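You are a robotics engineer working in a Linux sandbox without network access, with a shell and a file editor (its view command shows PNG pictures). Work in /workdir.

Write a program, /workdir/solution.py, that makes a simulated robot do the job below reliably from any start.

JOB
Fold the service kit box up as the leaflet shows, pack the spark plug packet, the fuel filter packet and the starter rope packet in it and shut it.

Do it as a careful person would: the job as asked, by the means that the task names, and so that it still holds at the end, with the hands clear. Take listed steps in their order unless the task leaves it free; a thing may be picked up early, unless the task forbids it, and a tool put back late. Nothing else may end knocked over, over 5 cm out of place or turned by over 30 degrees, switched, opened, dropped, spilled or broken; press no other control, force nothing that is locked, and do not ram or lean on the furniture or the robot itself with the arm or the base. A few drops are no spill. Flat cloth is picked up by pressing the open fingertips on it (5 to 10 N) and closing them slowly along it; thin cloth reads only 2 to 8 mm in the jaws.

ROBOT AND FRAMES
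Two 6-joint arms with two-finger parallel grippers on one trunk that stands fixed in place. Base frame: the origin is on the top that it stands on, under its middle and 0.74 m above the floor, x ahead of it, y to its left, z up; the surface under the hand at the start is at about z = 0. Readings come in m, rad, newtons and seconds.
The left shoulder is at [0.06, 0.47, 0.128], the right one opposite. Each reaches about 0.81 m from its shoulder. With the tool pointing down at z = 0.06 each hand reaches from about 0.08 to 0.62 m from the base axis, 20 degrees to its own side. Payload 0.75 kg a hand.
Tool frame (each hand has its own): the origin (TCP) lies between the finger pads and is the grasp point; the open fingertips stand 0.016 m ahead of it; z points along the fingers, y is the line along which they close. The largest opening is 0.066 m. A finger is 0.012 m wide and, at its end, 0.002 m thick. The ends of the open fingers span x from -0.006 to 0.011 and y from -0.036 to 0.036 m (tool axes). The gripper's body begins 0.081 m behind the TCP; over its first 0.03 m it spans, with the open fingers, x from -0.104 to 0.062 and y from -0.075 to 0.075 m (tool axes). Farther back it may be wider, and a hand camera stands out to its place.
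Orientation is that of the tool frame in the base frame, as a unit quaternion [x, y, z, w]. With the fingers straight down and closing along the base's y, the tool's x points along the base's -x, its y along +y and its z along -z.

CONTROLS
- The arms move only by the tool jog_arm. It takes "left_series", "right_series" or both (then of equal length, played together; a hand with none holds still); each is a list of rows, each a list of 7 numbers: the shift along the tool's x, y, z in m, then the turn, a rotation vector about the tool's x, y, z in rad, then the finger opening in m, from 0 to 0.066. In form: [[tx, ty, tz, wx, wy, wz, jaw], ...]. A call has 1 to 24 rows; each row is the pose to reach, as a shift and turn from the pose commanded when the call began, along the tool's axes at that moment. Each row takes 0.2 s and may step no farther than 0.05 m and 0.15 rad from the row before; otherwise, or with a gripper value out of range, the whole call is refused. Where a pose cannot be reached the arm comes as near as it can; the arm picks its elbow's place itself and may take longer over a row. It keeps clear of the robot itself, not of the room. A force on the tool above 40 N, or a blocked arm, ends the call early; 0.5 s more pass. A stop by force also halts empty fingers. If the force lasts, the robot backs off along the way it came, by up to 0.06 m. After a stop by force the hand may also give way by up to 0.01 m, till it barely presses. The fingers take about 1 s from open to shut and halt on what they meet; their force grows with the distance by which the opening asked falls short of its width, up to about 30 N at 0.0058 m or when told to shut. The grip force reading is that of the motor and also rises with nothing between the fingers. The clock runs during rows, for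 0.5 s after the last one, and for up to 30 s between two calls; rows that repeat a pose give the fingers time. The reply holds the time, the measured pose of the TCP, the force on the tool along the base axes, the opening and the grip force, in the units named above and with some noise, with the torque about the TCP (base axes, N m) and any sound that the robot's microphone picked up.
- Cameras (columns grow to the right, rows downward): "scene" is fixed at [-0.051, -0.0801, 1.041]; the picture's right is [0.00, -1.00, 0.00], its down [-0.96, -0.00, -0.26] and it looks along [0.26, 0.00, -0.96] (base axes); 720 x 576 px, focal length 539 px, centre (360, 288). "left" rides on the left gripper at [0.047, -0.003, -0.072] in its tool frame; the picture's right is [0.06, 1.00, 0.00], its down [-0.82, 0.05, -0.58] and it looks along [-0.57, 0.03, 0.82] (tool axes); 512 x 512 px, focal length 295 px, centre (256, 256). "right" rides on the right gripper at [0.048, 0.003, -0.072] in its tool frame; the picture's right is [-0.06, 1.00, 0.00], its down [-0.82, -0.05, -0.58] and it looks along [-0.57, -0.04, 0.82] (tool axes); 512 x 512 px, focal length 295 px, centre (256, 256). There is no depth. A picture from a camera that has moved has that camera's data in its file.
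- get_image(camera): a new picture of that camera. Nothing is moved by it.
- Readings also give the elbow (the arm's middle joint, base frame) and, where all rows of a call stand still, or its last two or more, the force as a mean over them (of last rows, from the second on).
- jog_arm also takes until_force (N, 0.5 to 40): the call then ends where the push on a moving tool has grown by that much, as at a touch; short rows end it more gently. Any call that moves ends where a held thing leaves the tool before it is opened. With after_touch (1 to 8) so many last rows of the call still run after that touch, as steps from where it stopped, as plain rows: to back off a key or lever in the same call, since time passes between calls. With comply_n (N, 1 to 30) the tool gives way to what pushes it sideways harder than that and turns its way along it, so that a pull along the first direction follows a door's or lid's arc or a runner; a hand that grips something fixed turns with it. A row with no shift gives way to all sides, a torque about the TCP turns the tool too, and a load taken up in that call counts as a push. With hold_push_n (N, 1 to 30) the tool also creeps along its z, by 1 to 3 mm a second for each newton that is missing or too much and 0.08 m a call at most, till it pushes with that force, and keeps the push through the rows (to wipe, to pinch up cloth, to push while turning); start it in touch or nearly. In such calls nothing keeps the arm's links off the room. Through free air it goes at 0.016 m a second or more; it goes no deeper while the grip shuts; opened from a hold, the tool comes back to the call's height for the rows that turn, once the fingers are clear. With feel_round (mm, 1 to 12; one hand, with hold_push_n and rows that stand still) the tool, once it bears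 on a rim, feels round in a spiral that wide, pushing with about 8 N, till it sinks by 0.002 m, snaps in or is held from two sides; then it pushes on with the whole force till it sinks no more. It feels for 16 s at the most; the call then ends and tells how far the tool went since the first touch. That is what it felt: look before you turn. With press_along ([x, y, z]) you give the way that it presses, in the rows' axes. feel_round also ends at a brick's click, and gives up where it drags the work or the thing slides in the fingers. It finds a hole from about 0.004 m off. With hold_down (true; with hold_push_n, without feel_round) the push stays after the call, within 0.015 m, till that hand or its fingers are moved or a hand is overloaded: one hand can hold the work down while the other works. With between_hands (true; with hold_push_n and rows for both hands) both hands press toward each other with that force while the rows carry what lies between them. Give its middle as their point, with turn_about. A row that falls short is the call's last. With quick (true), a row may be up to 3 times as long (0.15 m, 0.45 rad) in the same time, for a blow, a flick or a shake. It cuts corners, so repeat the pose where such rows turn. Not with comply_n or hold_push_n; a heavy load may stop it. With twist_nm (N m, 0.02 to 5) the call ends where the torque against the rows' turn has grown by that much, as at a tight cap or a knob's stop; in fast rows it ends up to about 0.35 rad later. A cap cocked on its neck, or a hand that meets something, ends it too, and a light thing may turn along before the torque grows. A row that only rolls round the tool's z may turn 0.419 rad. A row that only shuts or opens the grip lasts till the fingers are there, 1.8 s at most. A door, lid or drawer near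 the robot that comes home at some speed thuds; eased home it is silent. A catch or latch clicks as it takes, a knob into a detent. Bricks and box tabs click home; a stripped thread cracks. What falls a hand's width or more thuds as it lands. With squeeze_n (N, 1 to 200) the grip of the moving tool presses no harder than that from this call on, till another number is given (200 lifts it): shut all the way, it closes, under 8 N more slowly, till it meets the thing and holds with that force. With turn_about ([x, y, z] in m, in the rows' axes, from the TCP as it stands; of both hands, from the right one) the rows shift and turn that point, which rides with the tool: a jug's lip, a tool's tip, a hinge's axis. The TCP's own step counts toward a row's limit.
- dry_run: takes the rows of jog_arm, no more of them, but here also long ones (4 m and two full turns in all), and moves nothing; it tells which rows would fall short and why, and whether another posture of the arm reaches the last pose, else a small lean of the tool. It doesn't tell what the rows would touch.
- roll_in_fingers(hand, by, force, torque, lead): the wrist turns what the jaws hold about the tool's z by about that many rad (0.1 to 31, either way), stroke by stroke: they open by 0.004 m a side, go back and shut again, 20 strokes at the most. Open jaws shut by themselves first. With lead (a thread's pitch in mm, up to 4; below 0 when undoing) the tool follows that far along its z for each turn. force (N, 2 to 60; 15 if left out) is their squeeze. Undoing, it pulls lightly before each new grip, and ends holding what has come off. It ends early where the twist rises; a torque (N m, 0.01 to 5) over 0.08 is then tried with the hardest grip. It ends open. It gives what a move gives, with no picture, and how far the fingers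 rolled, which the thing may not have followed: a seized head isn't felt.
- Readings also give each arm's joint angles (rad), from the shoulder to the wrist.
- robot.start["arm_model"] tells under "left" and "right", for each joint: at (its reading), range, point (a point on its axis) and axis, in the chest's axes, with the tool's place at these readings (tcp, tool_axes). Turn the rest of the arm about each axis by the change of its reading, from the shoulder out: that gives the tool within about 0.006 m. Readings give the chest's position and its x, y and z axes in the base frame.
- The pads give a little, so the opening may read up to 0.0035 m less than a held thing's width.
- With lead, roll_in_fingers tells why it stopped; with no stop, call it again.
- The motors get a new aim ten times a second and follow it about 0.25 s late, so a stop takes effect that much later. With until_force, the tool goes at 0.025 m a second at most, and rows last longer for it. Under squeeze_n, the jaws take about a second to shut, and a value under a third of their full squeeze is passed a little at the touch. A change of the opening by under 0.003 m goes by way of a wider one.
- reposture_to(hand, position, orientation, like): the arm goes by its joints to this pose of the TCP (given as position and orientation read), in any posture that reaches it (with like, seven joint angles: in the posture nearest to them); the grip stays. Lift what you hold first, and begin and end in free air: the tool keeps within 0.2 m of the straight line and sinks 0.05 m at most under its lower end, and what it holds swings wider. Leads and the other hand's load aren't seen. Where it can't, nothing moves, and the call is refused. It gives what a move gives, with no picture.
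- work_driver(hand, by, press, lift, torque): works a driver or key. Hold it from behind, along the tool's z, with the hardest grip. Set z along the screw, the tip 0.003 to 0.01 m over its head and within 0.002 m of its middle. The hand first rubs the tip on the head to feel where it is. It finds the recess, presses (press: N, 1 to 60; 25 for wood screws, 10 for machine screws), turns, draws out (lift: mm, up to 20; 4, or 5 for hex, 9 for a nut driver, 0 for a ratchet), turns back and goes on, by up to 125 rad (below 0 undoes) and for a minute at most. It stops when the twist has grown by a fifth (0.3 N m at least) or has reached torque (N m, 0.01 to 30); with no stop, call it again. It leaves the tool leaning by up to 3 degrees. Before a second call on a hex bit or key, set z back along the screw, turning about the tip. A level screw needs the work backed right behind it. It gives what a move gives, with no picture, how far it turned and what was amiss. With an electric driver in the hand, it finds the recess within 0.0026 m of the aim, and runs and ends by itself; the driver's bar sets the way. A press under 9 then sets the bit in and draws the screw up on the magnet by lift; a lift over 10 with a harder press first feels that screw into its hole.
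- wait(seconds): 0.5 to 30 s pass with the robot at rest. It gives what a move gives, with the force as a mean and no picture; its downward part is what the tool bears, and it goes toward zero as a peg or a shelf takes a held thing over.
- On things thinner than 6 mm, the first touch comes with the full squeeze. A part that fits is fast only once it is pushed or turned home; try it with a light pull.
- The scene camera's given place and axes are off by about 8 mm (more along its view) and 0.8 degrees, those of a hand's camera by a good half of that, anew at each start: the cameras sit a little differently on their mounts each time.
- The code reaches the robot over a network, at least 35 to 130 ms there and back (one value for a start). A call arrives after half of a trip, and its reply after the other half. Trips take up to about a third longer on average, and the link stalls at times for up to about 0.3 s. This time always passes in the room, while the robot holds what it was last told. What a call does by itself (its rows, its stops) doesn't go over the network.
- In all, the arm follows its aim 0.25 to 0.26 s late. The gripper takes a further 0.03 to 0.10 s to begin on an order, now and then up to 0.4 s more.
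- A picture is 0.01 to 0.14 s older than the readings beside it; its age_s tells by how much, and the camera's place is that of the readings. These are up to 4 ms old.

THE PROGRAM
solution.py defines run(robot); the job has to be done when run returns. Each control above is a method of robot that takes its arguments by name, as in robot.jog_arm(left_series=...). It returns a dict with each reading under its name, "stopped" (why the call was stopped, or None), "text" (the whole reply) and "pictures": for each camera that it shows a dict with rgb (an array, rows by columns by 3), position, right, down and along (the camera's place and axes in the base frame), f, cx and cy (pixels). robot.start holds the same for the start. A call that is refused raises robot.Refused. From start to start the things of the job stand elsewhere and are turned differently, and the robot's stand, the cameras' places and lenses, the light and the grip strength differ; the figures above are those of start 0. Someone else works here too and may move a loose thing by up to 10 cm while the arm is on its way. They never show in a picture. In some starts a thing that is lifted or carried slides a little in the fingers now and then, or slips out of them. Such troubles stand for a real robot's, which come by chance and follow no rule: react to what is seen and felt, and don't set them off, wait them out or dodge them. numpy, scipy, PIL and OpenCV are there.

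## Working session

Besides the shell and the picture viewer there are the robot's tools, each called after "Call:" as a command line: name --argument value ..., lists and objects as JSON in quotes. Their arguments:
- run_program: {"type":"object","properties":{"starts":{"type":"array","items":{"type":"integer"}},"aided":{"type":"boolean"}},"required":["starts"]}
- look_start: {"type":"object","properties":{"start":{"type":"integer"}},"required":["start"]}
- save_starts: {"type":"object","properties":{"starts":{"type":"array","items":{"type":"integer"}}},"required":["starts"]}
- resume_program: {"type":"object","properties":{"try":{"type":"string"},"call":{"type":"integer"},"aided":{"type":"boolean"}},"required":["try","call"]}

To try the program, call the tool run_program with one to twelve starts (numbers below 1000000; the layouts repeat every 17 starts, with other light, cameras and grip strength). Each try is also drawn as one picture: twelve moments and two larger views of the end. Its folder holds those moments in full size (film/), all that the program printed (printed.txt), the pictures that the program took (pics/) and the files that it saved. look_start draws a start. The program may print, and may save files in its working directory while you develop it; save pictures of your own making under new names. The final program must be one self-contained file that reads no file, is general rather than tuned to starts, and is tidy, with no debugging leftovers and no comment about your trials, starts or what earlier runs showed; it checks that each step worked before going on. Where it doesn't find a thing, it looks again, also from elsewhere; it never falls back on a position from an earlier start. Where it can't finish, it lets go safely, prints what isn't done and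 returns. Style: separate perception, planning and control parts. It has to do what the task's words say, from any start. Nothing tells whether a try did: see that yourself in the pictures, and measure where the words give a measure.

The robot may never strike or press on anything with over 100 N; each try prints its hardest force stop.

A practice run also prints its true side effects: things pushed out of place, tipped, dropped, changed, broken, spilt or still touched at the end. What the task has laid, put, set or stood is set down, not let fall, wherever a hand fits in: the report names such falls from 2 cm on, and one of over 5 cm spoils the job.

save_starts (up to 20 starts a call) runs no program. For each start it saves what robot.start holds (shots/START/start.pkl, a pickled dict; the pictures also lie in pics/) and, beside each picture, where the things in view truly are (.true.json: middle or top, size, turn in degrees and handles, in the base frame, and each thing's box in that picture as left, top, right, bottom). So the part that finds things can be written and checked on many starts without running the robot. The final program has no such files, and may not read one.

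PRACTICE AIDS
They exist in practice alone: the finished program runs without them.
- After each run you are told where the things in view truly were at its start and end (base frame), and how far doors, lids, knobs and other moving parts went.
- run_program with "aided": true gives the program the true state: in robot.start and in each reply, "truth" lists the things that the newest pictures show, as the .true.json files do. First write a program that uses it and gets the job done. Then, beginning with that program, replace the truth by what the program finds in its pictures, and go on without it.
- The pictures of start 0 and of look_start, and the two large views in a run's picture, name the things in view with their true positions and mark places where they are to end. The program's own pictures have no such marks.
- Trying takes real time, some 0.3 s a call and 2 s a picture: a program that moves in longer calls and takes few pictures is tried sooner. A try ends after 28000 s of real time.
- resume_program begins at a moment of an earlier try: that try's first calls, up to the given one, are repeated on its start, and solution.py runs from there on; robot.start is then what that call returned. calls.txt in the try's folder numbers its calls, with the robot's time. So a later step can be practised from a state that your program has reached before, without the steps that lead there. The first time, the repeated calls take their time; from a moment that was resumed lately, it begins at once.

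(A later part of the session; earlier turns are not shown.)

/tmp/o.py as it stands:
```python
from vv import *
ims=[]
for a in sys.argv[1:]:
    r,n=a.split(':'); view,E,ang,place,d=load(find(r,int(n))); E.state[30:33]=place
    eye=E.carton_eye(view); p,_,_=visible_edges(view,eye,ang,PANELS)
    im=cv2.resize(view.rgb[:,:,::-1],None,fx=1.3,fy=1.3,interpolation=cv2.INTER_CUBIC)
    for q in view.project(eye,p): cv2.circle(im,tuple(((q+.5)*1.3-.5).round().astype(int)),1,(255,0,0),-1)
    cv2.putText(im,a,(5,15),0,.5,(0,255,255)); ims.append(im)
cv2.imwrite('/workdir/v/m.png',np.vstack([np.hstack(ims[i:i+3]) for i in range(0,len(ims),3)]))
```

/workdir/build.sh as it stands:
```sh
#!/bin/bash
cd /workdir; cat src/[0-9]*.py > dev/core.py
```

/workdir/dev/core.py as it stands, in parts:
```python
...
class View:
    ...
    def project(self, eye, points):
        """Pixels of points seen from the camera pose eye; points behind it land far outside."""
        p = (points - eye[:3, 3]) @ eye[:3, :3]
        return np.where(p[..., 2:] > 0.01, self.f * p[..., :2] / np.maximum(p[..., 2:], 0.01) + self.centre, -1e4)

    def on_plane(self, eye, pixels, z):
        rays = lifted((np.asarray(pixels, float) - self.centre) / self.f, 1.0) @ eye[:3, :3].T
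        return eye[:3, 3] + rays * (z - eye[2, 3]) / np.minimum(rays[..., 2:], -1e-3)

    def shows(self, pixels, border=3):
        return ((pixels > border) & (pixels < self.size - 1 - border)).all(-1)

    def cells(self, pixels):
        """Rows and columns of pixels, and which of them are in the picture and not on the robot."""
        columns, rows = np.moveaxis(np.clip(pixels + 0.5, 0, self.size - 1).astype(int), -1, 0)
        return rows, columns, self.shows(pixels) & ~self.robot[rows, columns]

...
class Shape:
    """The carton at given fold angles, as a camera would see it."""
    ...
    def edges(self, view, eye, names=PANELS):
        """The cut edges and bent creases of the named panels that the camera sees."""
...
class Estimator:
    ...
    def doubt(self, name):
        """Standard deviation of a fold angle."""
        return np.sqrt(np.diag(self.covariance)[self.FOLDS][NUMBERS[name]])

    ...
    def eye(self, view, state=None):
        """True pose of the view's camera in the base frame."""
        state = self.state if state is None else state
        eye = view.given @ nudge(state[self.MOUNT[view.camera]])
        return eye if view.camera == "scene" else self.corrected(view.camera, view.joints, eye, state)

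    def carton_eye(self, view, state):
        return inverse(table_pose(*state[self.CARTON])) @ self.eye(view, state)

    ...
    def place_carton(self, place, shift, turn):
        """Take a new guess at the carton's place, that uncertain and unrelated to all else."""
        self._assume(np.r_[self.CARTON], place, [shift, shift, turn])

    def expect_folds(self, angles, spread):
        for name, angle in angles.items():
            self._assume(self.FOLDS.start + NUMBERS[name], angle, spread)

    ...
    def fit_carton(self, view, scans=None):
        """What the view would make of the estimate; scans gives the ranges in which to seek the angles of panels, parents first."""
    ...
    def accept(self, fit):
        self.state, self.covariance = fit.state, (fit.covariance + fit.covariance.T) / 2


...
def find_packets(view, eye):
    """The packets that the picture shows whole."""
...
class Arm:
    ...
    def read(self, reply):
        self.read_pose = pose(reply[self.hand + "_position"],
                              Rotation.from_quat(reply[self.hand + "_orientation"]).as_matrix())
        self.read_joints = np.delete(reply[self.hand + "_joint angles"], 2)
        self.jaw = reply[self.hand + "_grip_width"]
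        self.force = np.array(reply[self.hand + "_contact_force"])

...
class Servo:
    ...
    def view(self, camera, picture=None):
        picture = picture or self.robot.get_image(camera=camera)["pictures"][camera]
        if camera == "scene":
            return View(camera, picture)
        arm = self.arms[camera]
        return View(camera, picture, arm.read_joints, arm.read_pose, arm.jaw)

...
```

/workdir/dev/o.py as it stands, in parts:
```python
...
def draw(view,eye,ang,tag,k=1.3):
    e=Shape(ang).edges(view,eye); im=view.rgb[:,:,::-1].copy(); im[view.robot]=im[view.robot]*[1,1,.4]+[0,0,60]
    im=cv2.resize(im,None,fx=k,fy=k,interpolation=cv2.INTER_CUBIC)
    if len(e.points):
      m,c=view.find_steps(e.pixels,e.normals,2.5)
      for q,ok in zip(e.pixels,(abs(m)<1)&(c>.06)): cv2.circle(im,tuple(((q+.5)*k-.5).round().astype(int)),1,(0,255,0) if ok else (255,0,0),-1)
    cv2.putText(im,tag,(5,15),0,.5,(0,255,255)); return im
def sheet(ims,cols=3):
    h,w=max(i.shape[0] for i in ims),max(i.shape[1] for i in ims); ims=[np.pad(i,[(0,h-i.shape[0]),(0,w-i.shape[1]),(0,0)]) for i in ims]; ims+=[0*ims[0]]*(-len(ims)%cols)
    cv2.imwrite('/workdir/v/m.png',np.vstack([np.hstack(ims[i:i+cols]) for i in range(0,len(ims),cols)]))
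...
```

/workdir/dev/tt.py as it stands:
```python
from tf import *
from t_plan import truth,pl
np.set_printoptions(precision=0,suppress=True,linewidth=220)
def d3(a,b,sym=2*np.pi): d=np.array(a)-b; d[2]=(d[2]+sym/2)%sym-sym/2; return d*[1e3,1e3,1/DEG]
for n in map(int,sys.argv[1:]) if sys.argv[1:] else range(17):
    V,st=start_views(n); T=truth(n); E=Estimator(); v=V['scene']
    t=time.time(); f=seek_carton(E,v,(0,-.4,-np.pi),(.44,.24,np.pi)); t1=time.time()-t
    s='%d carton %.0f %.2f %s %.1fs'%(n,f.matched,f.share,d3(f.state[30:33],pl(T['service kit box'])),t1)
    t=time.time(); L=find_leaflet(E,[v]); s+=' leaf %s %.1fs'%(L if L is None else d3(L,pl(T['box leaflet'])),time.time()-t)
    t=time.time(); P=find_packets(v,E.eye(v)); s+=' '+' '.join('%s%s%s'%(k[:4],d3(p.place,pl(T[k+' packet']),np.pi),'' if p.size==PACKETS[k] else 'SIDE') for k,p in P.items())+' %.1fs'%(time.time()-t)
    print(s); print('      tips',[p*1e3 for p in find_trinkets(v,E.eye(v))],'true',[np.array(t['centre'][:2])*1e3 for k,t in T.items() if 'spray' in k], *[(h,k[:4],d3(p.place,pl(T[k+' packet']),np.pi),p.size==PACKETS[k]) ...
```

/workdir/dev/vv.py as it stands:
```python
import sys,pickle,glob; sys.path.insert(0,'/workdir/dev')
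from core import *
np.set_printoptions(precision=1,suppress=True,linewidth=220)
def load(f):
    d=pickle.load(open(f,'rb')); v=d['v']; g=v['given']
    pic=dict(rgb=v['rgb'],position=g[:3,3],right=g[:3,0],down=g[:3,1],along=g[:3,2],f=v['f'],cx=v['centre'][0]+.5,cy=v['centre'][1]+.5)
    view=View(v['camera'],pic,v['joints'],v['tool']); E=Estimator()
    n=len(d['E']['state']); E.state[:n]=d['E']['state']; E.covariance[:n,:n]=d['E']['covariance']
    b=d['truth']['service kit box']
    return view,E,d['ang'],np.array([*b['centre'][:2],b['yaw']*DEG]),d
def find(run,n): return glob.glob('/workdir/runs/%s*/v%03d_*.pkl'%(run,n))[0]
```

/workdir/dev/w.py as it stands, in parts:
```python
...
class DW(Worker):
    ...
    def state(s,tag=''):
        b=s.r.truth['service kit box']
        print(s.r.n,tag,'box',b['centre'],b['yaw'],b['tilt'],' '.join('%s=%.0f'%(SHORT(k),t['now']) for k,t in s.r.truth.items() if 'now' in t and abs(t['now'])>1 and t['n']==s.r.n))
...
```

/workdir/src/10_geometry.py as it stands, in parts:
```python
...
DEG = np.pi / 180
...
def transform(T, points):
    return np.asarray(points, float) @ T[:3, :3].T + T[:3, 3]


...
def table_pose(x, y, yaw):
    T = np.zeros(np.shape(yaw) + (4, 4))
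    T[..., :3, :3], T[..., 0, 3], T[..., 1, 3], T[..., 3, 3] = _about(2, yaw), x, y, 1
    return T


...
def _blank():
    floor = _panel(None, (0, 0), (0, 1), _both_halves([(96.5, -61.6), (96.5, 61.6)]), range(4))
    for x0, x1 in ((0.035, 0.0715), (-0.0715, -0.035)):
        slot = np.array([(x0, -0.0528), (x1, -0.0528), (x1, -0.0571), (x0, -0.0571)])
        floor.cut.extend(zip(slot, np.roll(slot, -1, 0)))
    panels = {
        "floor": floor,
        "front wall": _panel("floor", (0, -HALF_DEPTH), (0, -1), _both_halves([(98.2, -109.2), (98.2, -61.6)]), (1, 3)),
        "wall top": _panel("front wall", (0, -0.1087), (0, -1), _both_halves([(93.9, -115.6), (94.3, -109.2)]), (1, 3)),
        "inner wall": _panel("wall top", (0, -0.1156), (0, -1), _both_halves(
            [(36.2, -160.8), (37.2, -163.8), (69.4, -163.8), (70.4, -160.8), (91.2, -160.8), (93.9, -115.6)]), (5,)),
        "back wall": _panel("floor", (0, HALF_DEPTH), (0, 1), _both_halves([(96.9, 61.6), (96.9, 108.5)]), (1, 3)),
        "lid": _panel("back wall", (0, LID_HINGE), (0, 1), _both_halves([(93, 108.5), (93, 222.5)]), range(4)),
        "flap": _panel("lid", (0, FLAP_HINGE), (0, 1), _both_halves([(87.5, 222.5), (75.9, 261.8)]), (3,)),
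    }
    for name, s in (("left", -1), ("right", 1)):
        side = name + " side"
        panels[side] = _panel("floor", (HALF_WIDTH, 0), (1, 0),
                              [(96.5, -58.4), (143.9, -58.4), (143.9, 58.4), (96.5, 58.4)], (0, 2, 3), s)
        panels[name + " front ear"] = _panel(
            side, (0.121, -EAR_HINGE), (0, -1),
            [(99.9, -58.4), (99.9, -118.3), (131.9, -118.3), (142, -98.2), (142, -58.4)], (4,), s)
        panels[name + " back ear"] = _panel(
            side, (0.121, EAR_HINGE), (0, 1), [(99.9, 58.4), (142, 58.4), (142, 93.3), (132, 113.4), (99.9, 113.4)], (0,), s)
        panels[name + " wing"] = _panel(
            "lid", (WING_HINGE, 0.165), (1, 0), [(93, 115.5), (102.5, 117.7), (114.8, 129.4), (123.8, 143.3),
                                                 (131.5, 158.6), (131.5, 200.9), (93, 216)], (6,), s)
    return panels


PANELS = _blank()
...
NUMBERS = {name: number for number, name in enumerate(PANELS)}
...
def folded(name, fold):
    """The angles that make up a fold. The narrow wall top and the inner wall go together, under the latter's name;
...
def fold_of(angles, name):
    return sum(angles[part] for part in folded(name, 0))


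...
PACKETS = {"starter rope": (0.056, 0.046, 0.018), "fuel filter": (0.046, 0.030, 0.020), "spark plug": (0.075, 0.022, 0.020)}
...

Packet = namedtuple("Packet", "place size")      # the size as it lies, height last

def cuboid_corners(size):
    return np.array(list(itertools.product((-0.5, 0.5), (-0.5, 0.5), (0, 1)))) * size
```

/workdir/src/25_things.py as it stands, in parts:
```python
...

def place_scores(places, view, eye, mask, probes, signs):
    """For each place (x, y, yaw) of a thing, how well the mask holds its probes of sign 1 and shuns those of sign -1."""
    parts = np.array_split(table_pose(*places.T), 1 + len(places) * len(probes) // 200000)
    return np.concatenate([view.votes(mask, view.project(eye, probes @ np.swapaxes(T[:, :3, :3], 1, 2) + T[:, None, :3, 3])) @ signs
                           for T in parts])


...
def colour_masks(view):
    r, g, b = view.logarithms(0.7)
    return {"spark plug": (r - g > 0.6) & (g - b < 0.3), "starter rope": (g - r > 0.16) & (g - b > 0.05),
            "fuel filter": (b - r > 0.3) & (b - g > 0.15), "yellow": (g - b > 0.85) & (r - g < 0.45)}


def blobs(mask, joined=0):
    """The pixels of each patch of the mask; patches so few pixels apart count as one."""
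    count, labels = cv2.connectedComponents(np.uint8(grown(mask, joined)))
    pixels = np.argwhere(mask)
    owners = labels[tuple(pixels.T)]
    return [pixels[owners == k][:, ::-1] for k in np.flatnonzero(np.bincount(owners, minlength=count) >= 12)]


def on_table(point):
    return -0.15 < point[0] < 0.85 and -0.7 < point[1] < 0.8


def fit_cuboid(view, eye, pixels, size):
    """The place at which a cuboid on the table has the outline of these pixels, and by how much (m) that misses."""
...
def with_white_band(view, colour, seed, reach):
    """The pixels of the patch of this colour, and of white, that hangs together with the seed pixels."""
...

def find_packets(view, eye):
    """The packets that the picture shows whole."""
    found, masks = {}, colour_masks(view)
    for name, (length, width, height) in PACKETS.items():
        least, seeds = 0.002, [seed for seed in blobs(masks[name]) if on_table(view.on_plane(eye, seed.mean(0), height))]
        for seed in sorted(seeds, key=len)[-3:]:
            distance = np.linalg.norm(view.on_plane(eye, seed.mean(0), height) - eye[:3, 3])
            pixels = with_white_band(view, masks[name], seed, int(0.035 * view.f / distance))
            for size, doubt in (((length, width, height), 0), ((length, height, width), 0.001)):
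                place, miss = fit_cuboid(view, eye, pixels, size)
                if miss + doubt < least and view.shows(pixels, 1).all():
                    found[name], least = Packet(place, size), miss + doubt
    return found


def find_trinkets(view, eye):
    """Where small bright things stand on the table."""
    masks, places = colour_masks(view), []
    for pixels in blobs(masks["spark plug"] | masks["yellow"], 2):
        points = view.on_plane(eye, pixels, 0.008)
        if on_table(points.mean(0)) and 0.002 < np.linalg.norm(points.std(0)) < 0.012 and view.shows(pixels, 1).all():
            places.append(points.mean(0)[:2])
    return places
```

```bash
cd /workdir/dev; cat > tp.py <<'E'
from o import *
import random
np.set_printoptions(precision=0,suppress=True,linewidth=220)
F=sorted(glob.glob('/workdir/runs/*/v*.pkl')); random.seed(1); random.shuffle(F); ims=[]
for f in F[:170]:
    v,E,ang,place,d=load(f); eye=E.eye(v); P=find_packets(v,eye); T=d['truth']
    for k in PACKETS:
        t=T.get(k+' packet'); 
        if t is None: continue
        px=v.project(eye,transform(table_pose(*t['centre'][:2],t['yaw']*DEG),cuboid_corners(PACKETS[k])))
        vis=v.cells(px)[2].all(); tag=None
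        if k in P:
            e=P[k].place-[*t['centre'][:2],t['yaw']*DEG]; e[2]=(e[2]+np.pi/2)%np.pi-np.pi/2
            if abs(e[2])>.12 or abs(e[:2]).max()>.012: tag=k[:4]+str(e*[1e3,1e3,1/DEG]); px=v.project(eye,transform(table_pose(*P[k].place),cuboid_corners(P[k].size)))
        elif vis: tag='MISS '+k[:4]
        if tag:
            c=px.mean(0).astype(int); r=int(max(np.ptp(px,axis=0).max()*.8,20)); im=np.pad(v.rgb[:,:,::-1],[(r,r),(r,r),(0,0)])[max(c[1],0):c[1]+2*r,max(c[0],0):c[0]+2*r]
            im=cv2.resize(im,(180,180)); cv2.putText(im,tag,(2,12),0,.4,(0,255,255)); ims.append(im)
sheet(ims,8)
E
python tp.py
```

```text
(no output)
```

View /workdir/v/m.png

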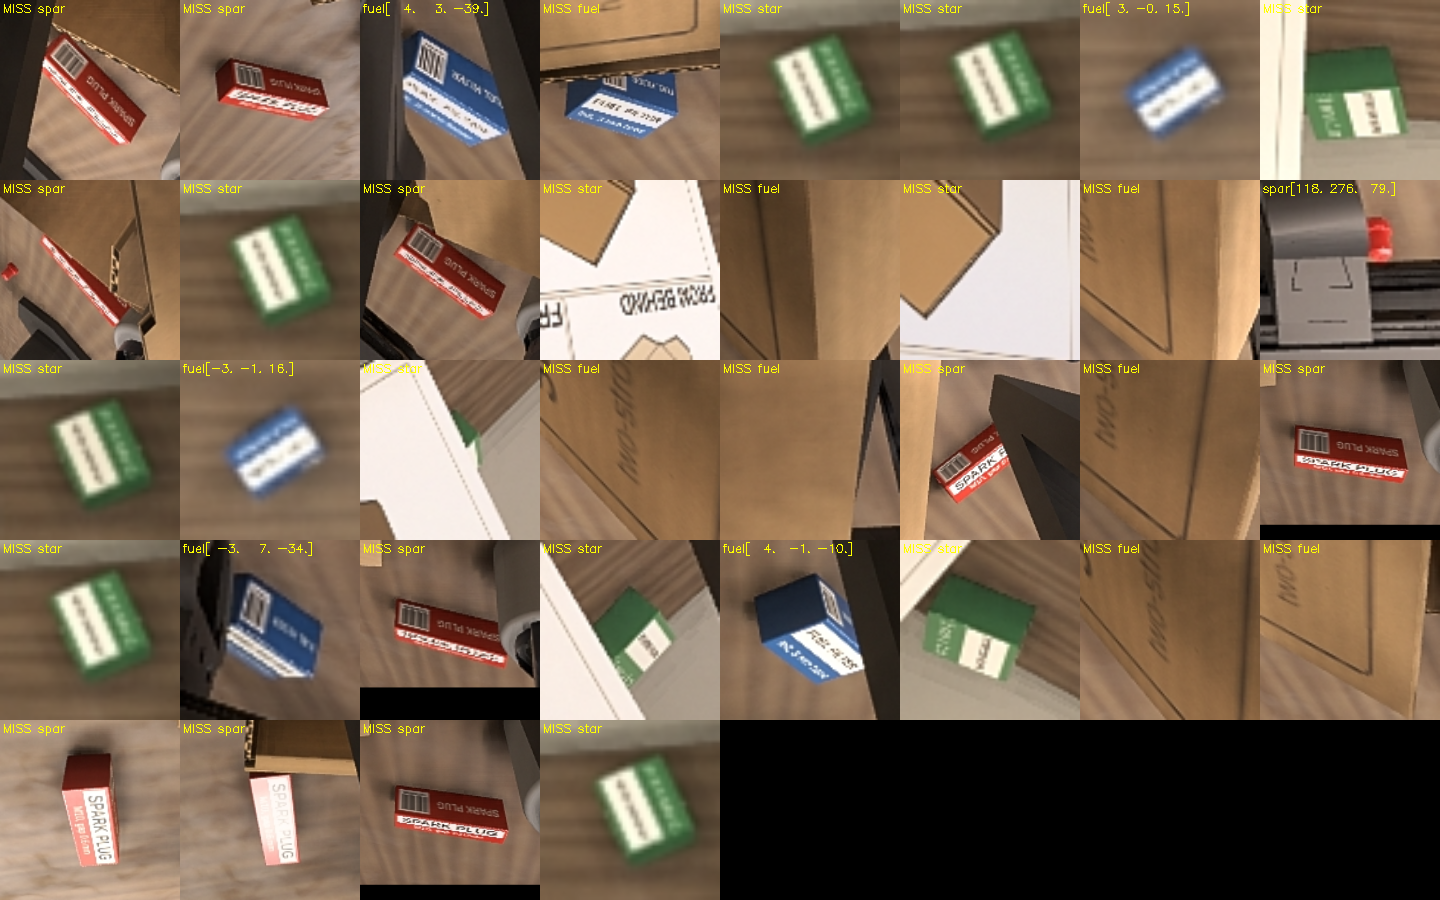

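```bash
cd /workdir; python - <<'E'
s=open('src/10_geometry.py').read()
s=s.replace('''Packet = namedtuple("Packet", "place size")      # the size as it lies, height last''','''Packet = namedtuple("Packet", "place size doubt")      # the size as it lies, height last; how far off the place may be''')
open('src/10_geometry.py','w').write(s)
s=open('src/25_things.py').read()
s=s.replace("return -0.15 < point[0] < 0.85 and -0.7 < point[1] < 0.8","return -0.07 < point[0] < 0.8 and -0.58 < point[1] < 0.8")
old=s[s.index("def find_packets"):s.index("def find_trinkets")]
new='''def find_packets(view, eye):
    """The packets in the picture; one that does not show its whole outline gets only a rough place."""
    found, masks = {}, colour_masks(view)
    for name, (length, width, height) in PACKETS.items():
        patches = [(pixels, view.on_plane(eye, pixels, height)) for pixels in blobs(masks[name])]
        patches = [(pixels, points.mean(0)) for pixels, points in patches if on_table(points.mean(0))]
        for seed, middle in sorted(patches, key=lambda patch: len(patch[0]))[-3:]:
            distance = np.linalg.norm(middle - eye[:3, 3])
            coloured = np.vstack([pixels for pixels, point in patches if np.linalg.norm(point - middle) < 0.042])
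            if not 0.03 < max(cv2.minAreaRect(np.float32(coloured))[1]) * distance / view.f < 0.13:
                continue
            guesses = [Packet(np.r_[middle[:2], 0], PACKETS[name], ROUGH)]
            for pixels in (coloured, with_white_band(view, masks[name], seed, int(0.035 * view.f / distance))):
                for size, odd in (((length, width, height), 0), ((length, height, width), 0.001)):
                    place, miss = fit_cuboid(view, eye, pixels, size)
                    if miss + odd < 0.002 and view.cells(pixels + 0.0)[2].mean() > 0.9 and view.shows(pixels, 1).all():
                        guesses.append(Packet(place, size, max(miss, 0) + odd + 0.012 * distance ** 2 / (eye[2, 3] + 0.02)))
            found[name] = min(guesses + [found.get(name, guesses[0])], key=lambda packet: packet.doubt)
    return found


'''
s=s.replace(old,new.replace("view.cells(pixels + 0.0)[2].mean() > 0.9 and ",""))
s=s.replace('''def place_scores(''','''ROUGH = 0.04      # the doubt about the place of a thing that was only glimpsed


def place_scores(''').replace("=====\n\n\nROUGH","=====\n\nROUGH")
open('src/25_things.py','w').write(s)
E
./build.sh; cd dev; python tt.py 2>&1 | sed 's/array//g; s/carton.*leaf/leaf/' | grep -v "^      tips" | cut -c28-; cat > ts.py <<'E'
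# perturbed fits and scans on recorded pictures
from o import *
import random,time
F=[f for f in sorted(glob.glob('/workdir/runs/*/v*.pkl')) if int(f[14:17])>=43]; random.seed(int(sys.argv[1])); random.shuffle(F); rng=np.random.default_rng(0); R=[]; ims=[]
for f in F[:int(sys.argv[2])]:
    v,E,ang,place,d=load(f)
    if d['truth']['service kit box']['n']!=int(f.split('/')[-1][1:4]): continue
    E.place_carton(place,.004,.03); E.expect_folds(ang,.02); E.expect_folds({'floor':0},1e-4); f0=E.fit_carton(v); ref=f0.state[30:33]
    # pose off by ~6mm
    E.place_carton(ref+rng.normal(0,1,3)*[.005,.005,.035],.005,.035); 
    e=Shape(ang).edges(v,E.carton_eye(v,f0.state)); cnt=np.bincount(e.panels,e.weights,len(PANELS))
    names=[k for k in PANELS if k not in('floor','wall top') and cnt[NUMBERS[k]]>3]
    if not names: continue
    name=random.choice(names); true=fold_of(ang,name); E.expect_folds(folded(name,true+rng.normal(0,.3)),.15)
    t=time.time(); f1=E.fit_carton(v,{name:(-50*DEG if 'ear' in name else -5*DEG,(185 if name=='inner wall' else 175 if true>2 else 115)*DEG)}); t=time.time()-t
    E1=copy.deepcopy(E); E1.accept(f1); err=(fold_of(E1.angles,name)-true)/DEG
    # moved by 2..8 cm
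    E.expect_folds(ang,.02); a=rng.uniform(0,7); E.place_carton(ref+np.r_[np.array([np.cos(a),np.sin(a)])*rng.uniform(.03,.08),rng.normal(0,.2)],.004,.03); f2=E.fit_carton(v)
    dp=np.abs((f1.state[30:33]-ref)*[1e3,1e3,1/DEG]).max()
    R.append((f0.matched,f0.share,f1.share,dp,len(f1.unseen),err,E1.doubt(name)/DEG,f2.matched,f2.share,t))
    if dp>2 or (not f1.unseen and abs(err)>4) or f0.share<.5:
        print(f[14:],name,'%.0f'%(true/DEG),np.array(R[-1])*[1,100,100,1,1,1,1,1,100,1]); ims.append(draw(v,E1.carton_eye(v,E1.state),E1.angles,f[14:]+' '+name+' %.0f'%err,.8))
R=np.array(R); np.set_printoptions(precision=2); print(len(R),'unseen',R[:,4].mean()); print(np.percentile(R,[0,5,25,50,75,95,100],axis=0)); sheet(ims[:12],4)
E
python ts.py 0 110
```

```text
tar[-12.  16. -81.] fuel[1. 2. 1.] spar[-1.  3.  0.] 0.2s
s star[-15.  -7.   0.] spar[-6. -2.  4.] 0.2s
par[-1.  3. -0.] 0.1s
s star[-11. -12.  -1.] fuel[ -7. -11.   0.] spar[-10. -12.   0.] 0.2s
s star[-17. -33. -20.] fuel[-10. -16.  16.] spar[ -8. -15.   1.] 0.3s
0.3s star[ -5.  32. -70.] fuel[10. -7.  1.] spar[ 9. -2. -1.] 0.2s
s star[-1.  7.  2.] fuel[-4.  8. -2.] spar[-3.  7.  1.] 0.1s
tar[-10.   3. -76.] fuel[10.  0.  2.] spar[11. -2.  0.] 0.3s
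tar[12. -0. -0.] fuel[10.  1. -1.] spar[12.  1.  2.] 0.2s
tar[ 28. -11. -39.] fuel[21. -2. -2.] spar[18. -6. -1.] 0.1s
2s star[ 2. -8.  1.] fuel[14. -4.  8.] spar[ -8.  -4. -79.] 0.2s
3s star[ 18. -23.   1.] fuel[ 12. -30.  -0.] spar[ 14. -28.   0.] 0.1s
3s star[-14.  -6.   2.] fuel[-15.  -3.  -2.] spar[-12.  -6.   0.] 0.2s
star[ 3. 12. -1.] fuel[ 5.  2. -1.] spar[ 4.  8. -1.] 0.3s
star[8. 9. 1.] fuel[10.  8.  1.] spar[15.  9. 61.] 0.3s
star[-4. 14.  2.] fuel[-3. 10. -8.] spar[-6.  2.  0.] 0.2s
fuel[ 0. -1. -4.] spar[ 1. -3.  2.] 0.1s
059_start4/v463_right.pkl flap 92 [244.1  73.6  76.6   2.5   0.   -1.6   0.6  29.5   6.    0.2]
057_start4/v481_right.pkl flap 102 [ 0.1  0.2  0.   6.2  1.  -3.6  8.6 32.1  6.1  0.2]
044_start4/v148_left.pkl flap 0 [46.6 45.7 40.7  2.8  1.  -0.1  8.6  5.2  5.9  0.1]
063_start4/v468_right.pkl flap 80 [ 54.5  15.   15.2   0.6   1.  -10.6   8.6  36.3  10.5   0.2]
057_start4/v470_right.pkl flap 92 [171.6  76.5  70.3   3.    0.    2.9   1.4   4.1   6.7   0.2]
060_start4/v477_right.pkl flap -20 [75.  91.5 64.6  6.8  0.  79.3  1.4  5.3  8.6  0.2]
048_start4/v297_right.pkl right wing 0 [52.  94.5 91.2  2.7  1.  13.5  8.6  7.  17.9  0.2]
059_start4/v476_right.pkl flap 109 [231.7  82.1  80.9   3.6   0.   -1.8   0.4  20.3  15.2   0.2]
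058_start4/v472_right.pkl left side 89 [185.4  68.2  80.6   2.    0.    3.5   1.2  39.4  11.7   0.3]
057_start4/v484_right.pkl flap 106 [ 0.1  0.4  4.9 24.3  1.  15.8  8.6 21.7  4.   0.2]
058_start4/v480_right.pkl flap 144 [ 95.9  78.6  79.5   1.6   0.  -37.    0.4  25.9   7.9   0.2]
063_start4/v466_right.pkl flap 73 [116.4  85.6  81.6   2.3   0.    0.1   0.9  68.3  18.3   0.2]
060_start4/v421_right.pkl flap 51 [374.5  88.9  90.    0.2   0.   25.2   4.   73.5  16.6   0.2]
047_start4/v267_right.pkl front wall 90 [ 83.3  52.   35.7   5.1   1.  -16.6   8.6   3.8   3.2   0.2]
064_start4/v478_right.pkl right front ear 84 [224.3  77.5  83.5   0.1   0.   10.6   0.4  28.6  14.2   0.3]
062_start4/v478_right.pkl lid 80 [67.6 60.9  0.  53.7  1.  -0.7  8.6 14.7  4.9  0.1]
043_start4/v102_right.pkl left back ear -38 [145.3  67.6  66.6   1.4   0.  149.3   1.   17.1   8.8   0.2]
056_start4/v489_right.pkl flap 128 [ 70.   90.9  84.4   0.8   0.  -29.8   0.7   7.   15.1   0.3]
063_start4/v458_right.pkl left wing 92 [ 79.1  73.2  18.4   7.8   1.  -10.8   8.6  65.9  15.3   0.3]
062_start4/v480_right.pkl left side 89 [69.3 78.8 76.9  1.3  0.  -5.   1.6 10.1  9.9  0.2]
058_start4/v474_right.pkl flap 139 [159.2  84.5  85.    1.9   0.  -19.4   0.3  15.2   5.7   0.4]
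048_start4/v282_right.pkl left side 89 [115.6  65.5  72.7   2.6   1.    6.2   8.6  60.3  37.1   0.2]
048_start4/v325_left.pkl flap 0 [80.2 72.6 49.9  2.1  0.  13.5  3.8  4.5  3.7  0.2]
046_start4/v246_right.pkl front wall 90 [169.2  77.4  68.    3.    1.  -15.4   8.6  34.8  29.2   0.2]
063_start4/v470_right.pkl right front ear 84 [226.1  80.2  82.3   0.    0.   11.    0.5  25.3  14.3   0.3]
064_start4/v460_right.pkl left wing 92 [99.2 76.1 44.4 11.9  1.   9.4  8.6 24.5 28.6  0.2]
050_start4/v301_right.pkl right wing 47 [74.4 71.5 93.9  2.8  1.  -5.9  8.6 10.5  8.3  0.2]
056_start4/v445_right.pkl back wall 0 [236.5  67.3  84.6   2.3   1.    3.7   8.6 101.6  26.4   0.2]
058_start4/v476_right.pkl left wing 92 [140.3  75.3  75.4   5.3   1.   -0.3   8.6  23.6  10.7   0.3]
060_start4/v471_right.pkl flap -29 [114.   85.1  91.8   6.7   1.    8.2   8.6  78.9  48.7   0.2]
060_start4/v469_right.pkl right wing 91 [ 65.2  75.8  96.4   7.8   0.  -64.    0.5  11.6   4.5   0.2]
049_start4/v332_left.pkl left wing 0 [104.2  49.5  48.4   0.6   0.   -4.5   6.6  11.4   7.6   0.2]
047_start4/v271_right.pkl inner wall 180 [123.3  75.3  79.9   0.1   0.   -7.3   3.6   7.5  10.3   0.3]
043_start4/v090_right.pkl right side 0 [129.5  87.   72.8   0.3   0.   16.8   4.6  12.2   7.8   0.2]
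055_start4/v431_right.pkl inner wall 179 [100.8  27.6  33.5   1.5   0.  -46.    5.8  39.3  13.8   0.2]
048_start4/v354_left.pkl right front ear 90 [110.1  43.2  43.6   0.5   1.    9.1   8.6  14.4   7.4   0.2]
110 unseen 0.39090909090909093
[[  0.08   0.     0.     0.03   0.   -63.96   0.22   0.     0.     0.1 ]
 [ 53.     0.47   0.35   0.11   0.   -29.54   0.4    2.84   0.03   0.14]
 [ 96.51   0.73   0.7    0.37   0.    -3.17   1.02   9.74   0.07   0.18]
 [146.36   0.79   0.8    0.66   0.    -0.24   3.69  21.51   0.1    0.21]
 [228.     0.85   0.85   1.5    1.     2.71   8.59  42.74   0.18   0.24]
 [360.13   0.95   0.95   6.72   1.    22.43   8.59 109.12   0.32   0.28]
 [517.35   0.99   0.98  53.71   1.   149.3    8.59 167.82   0.69   0.36]]
```

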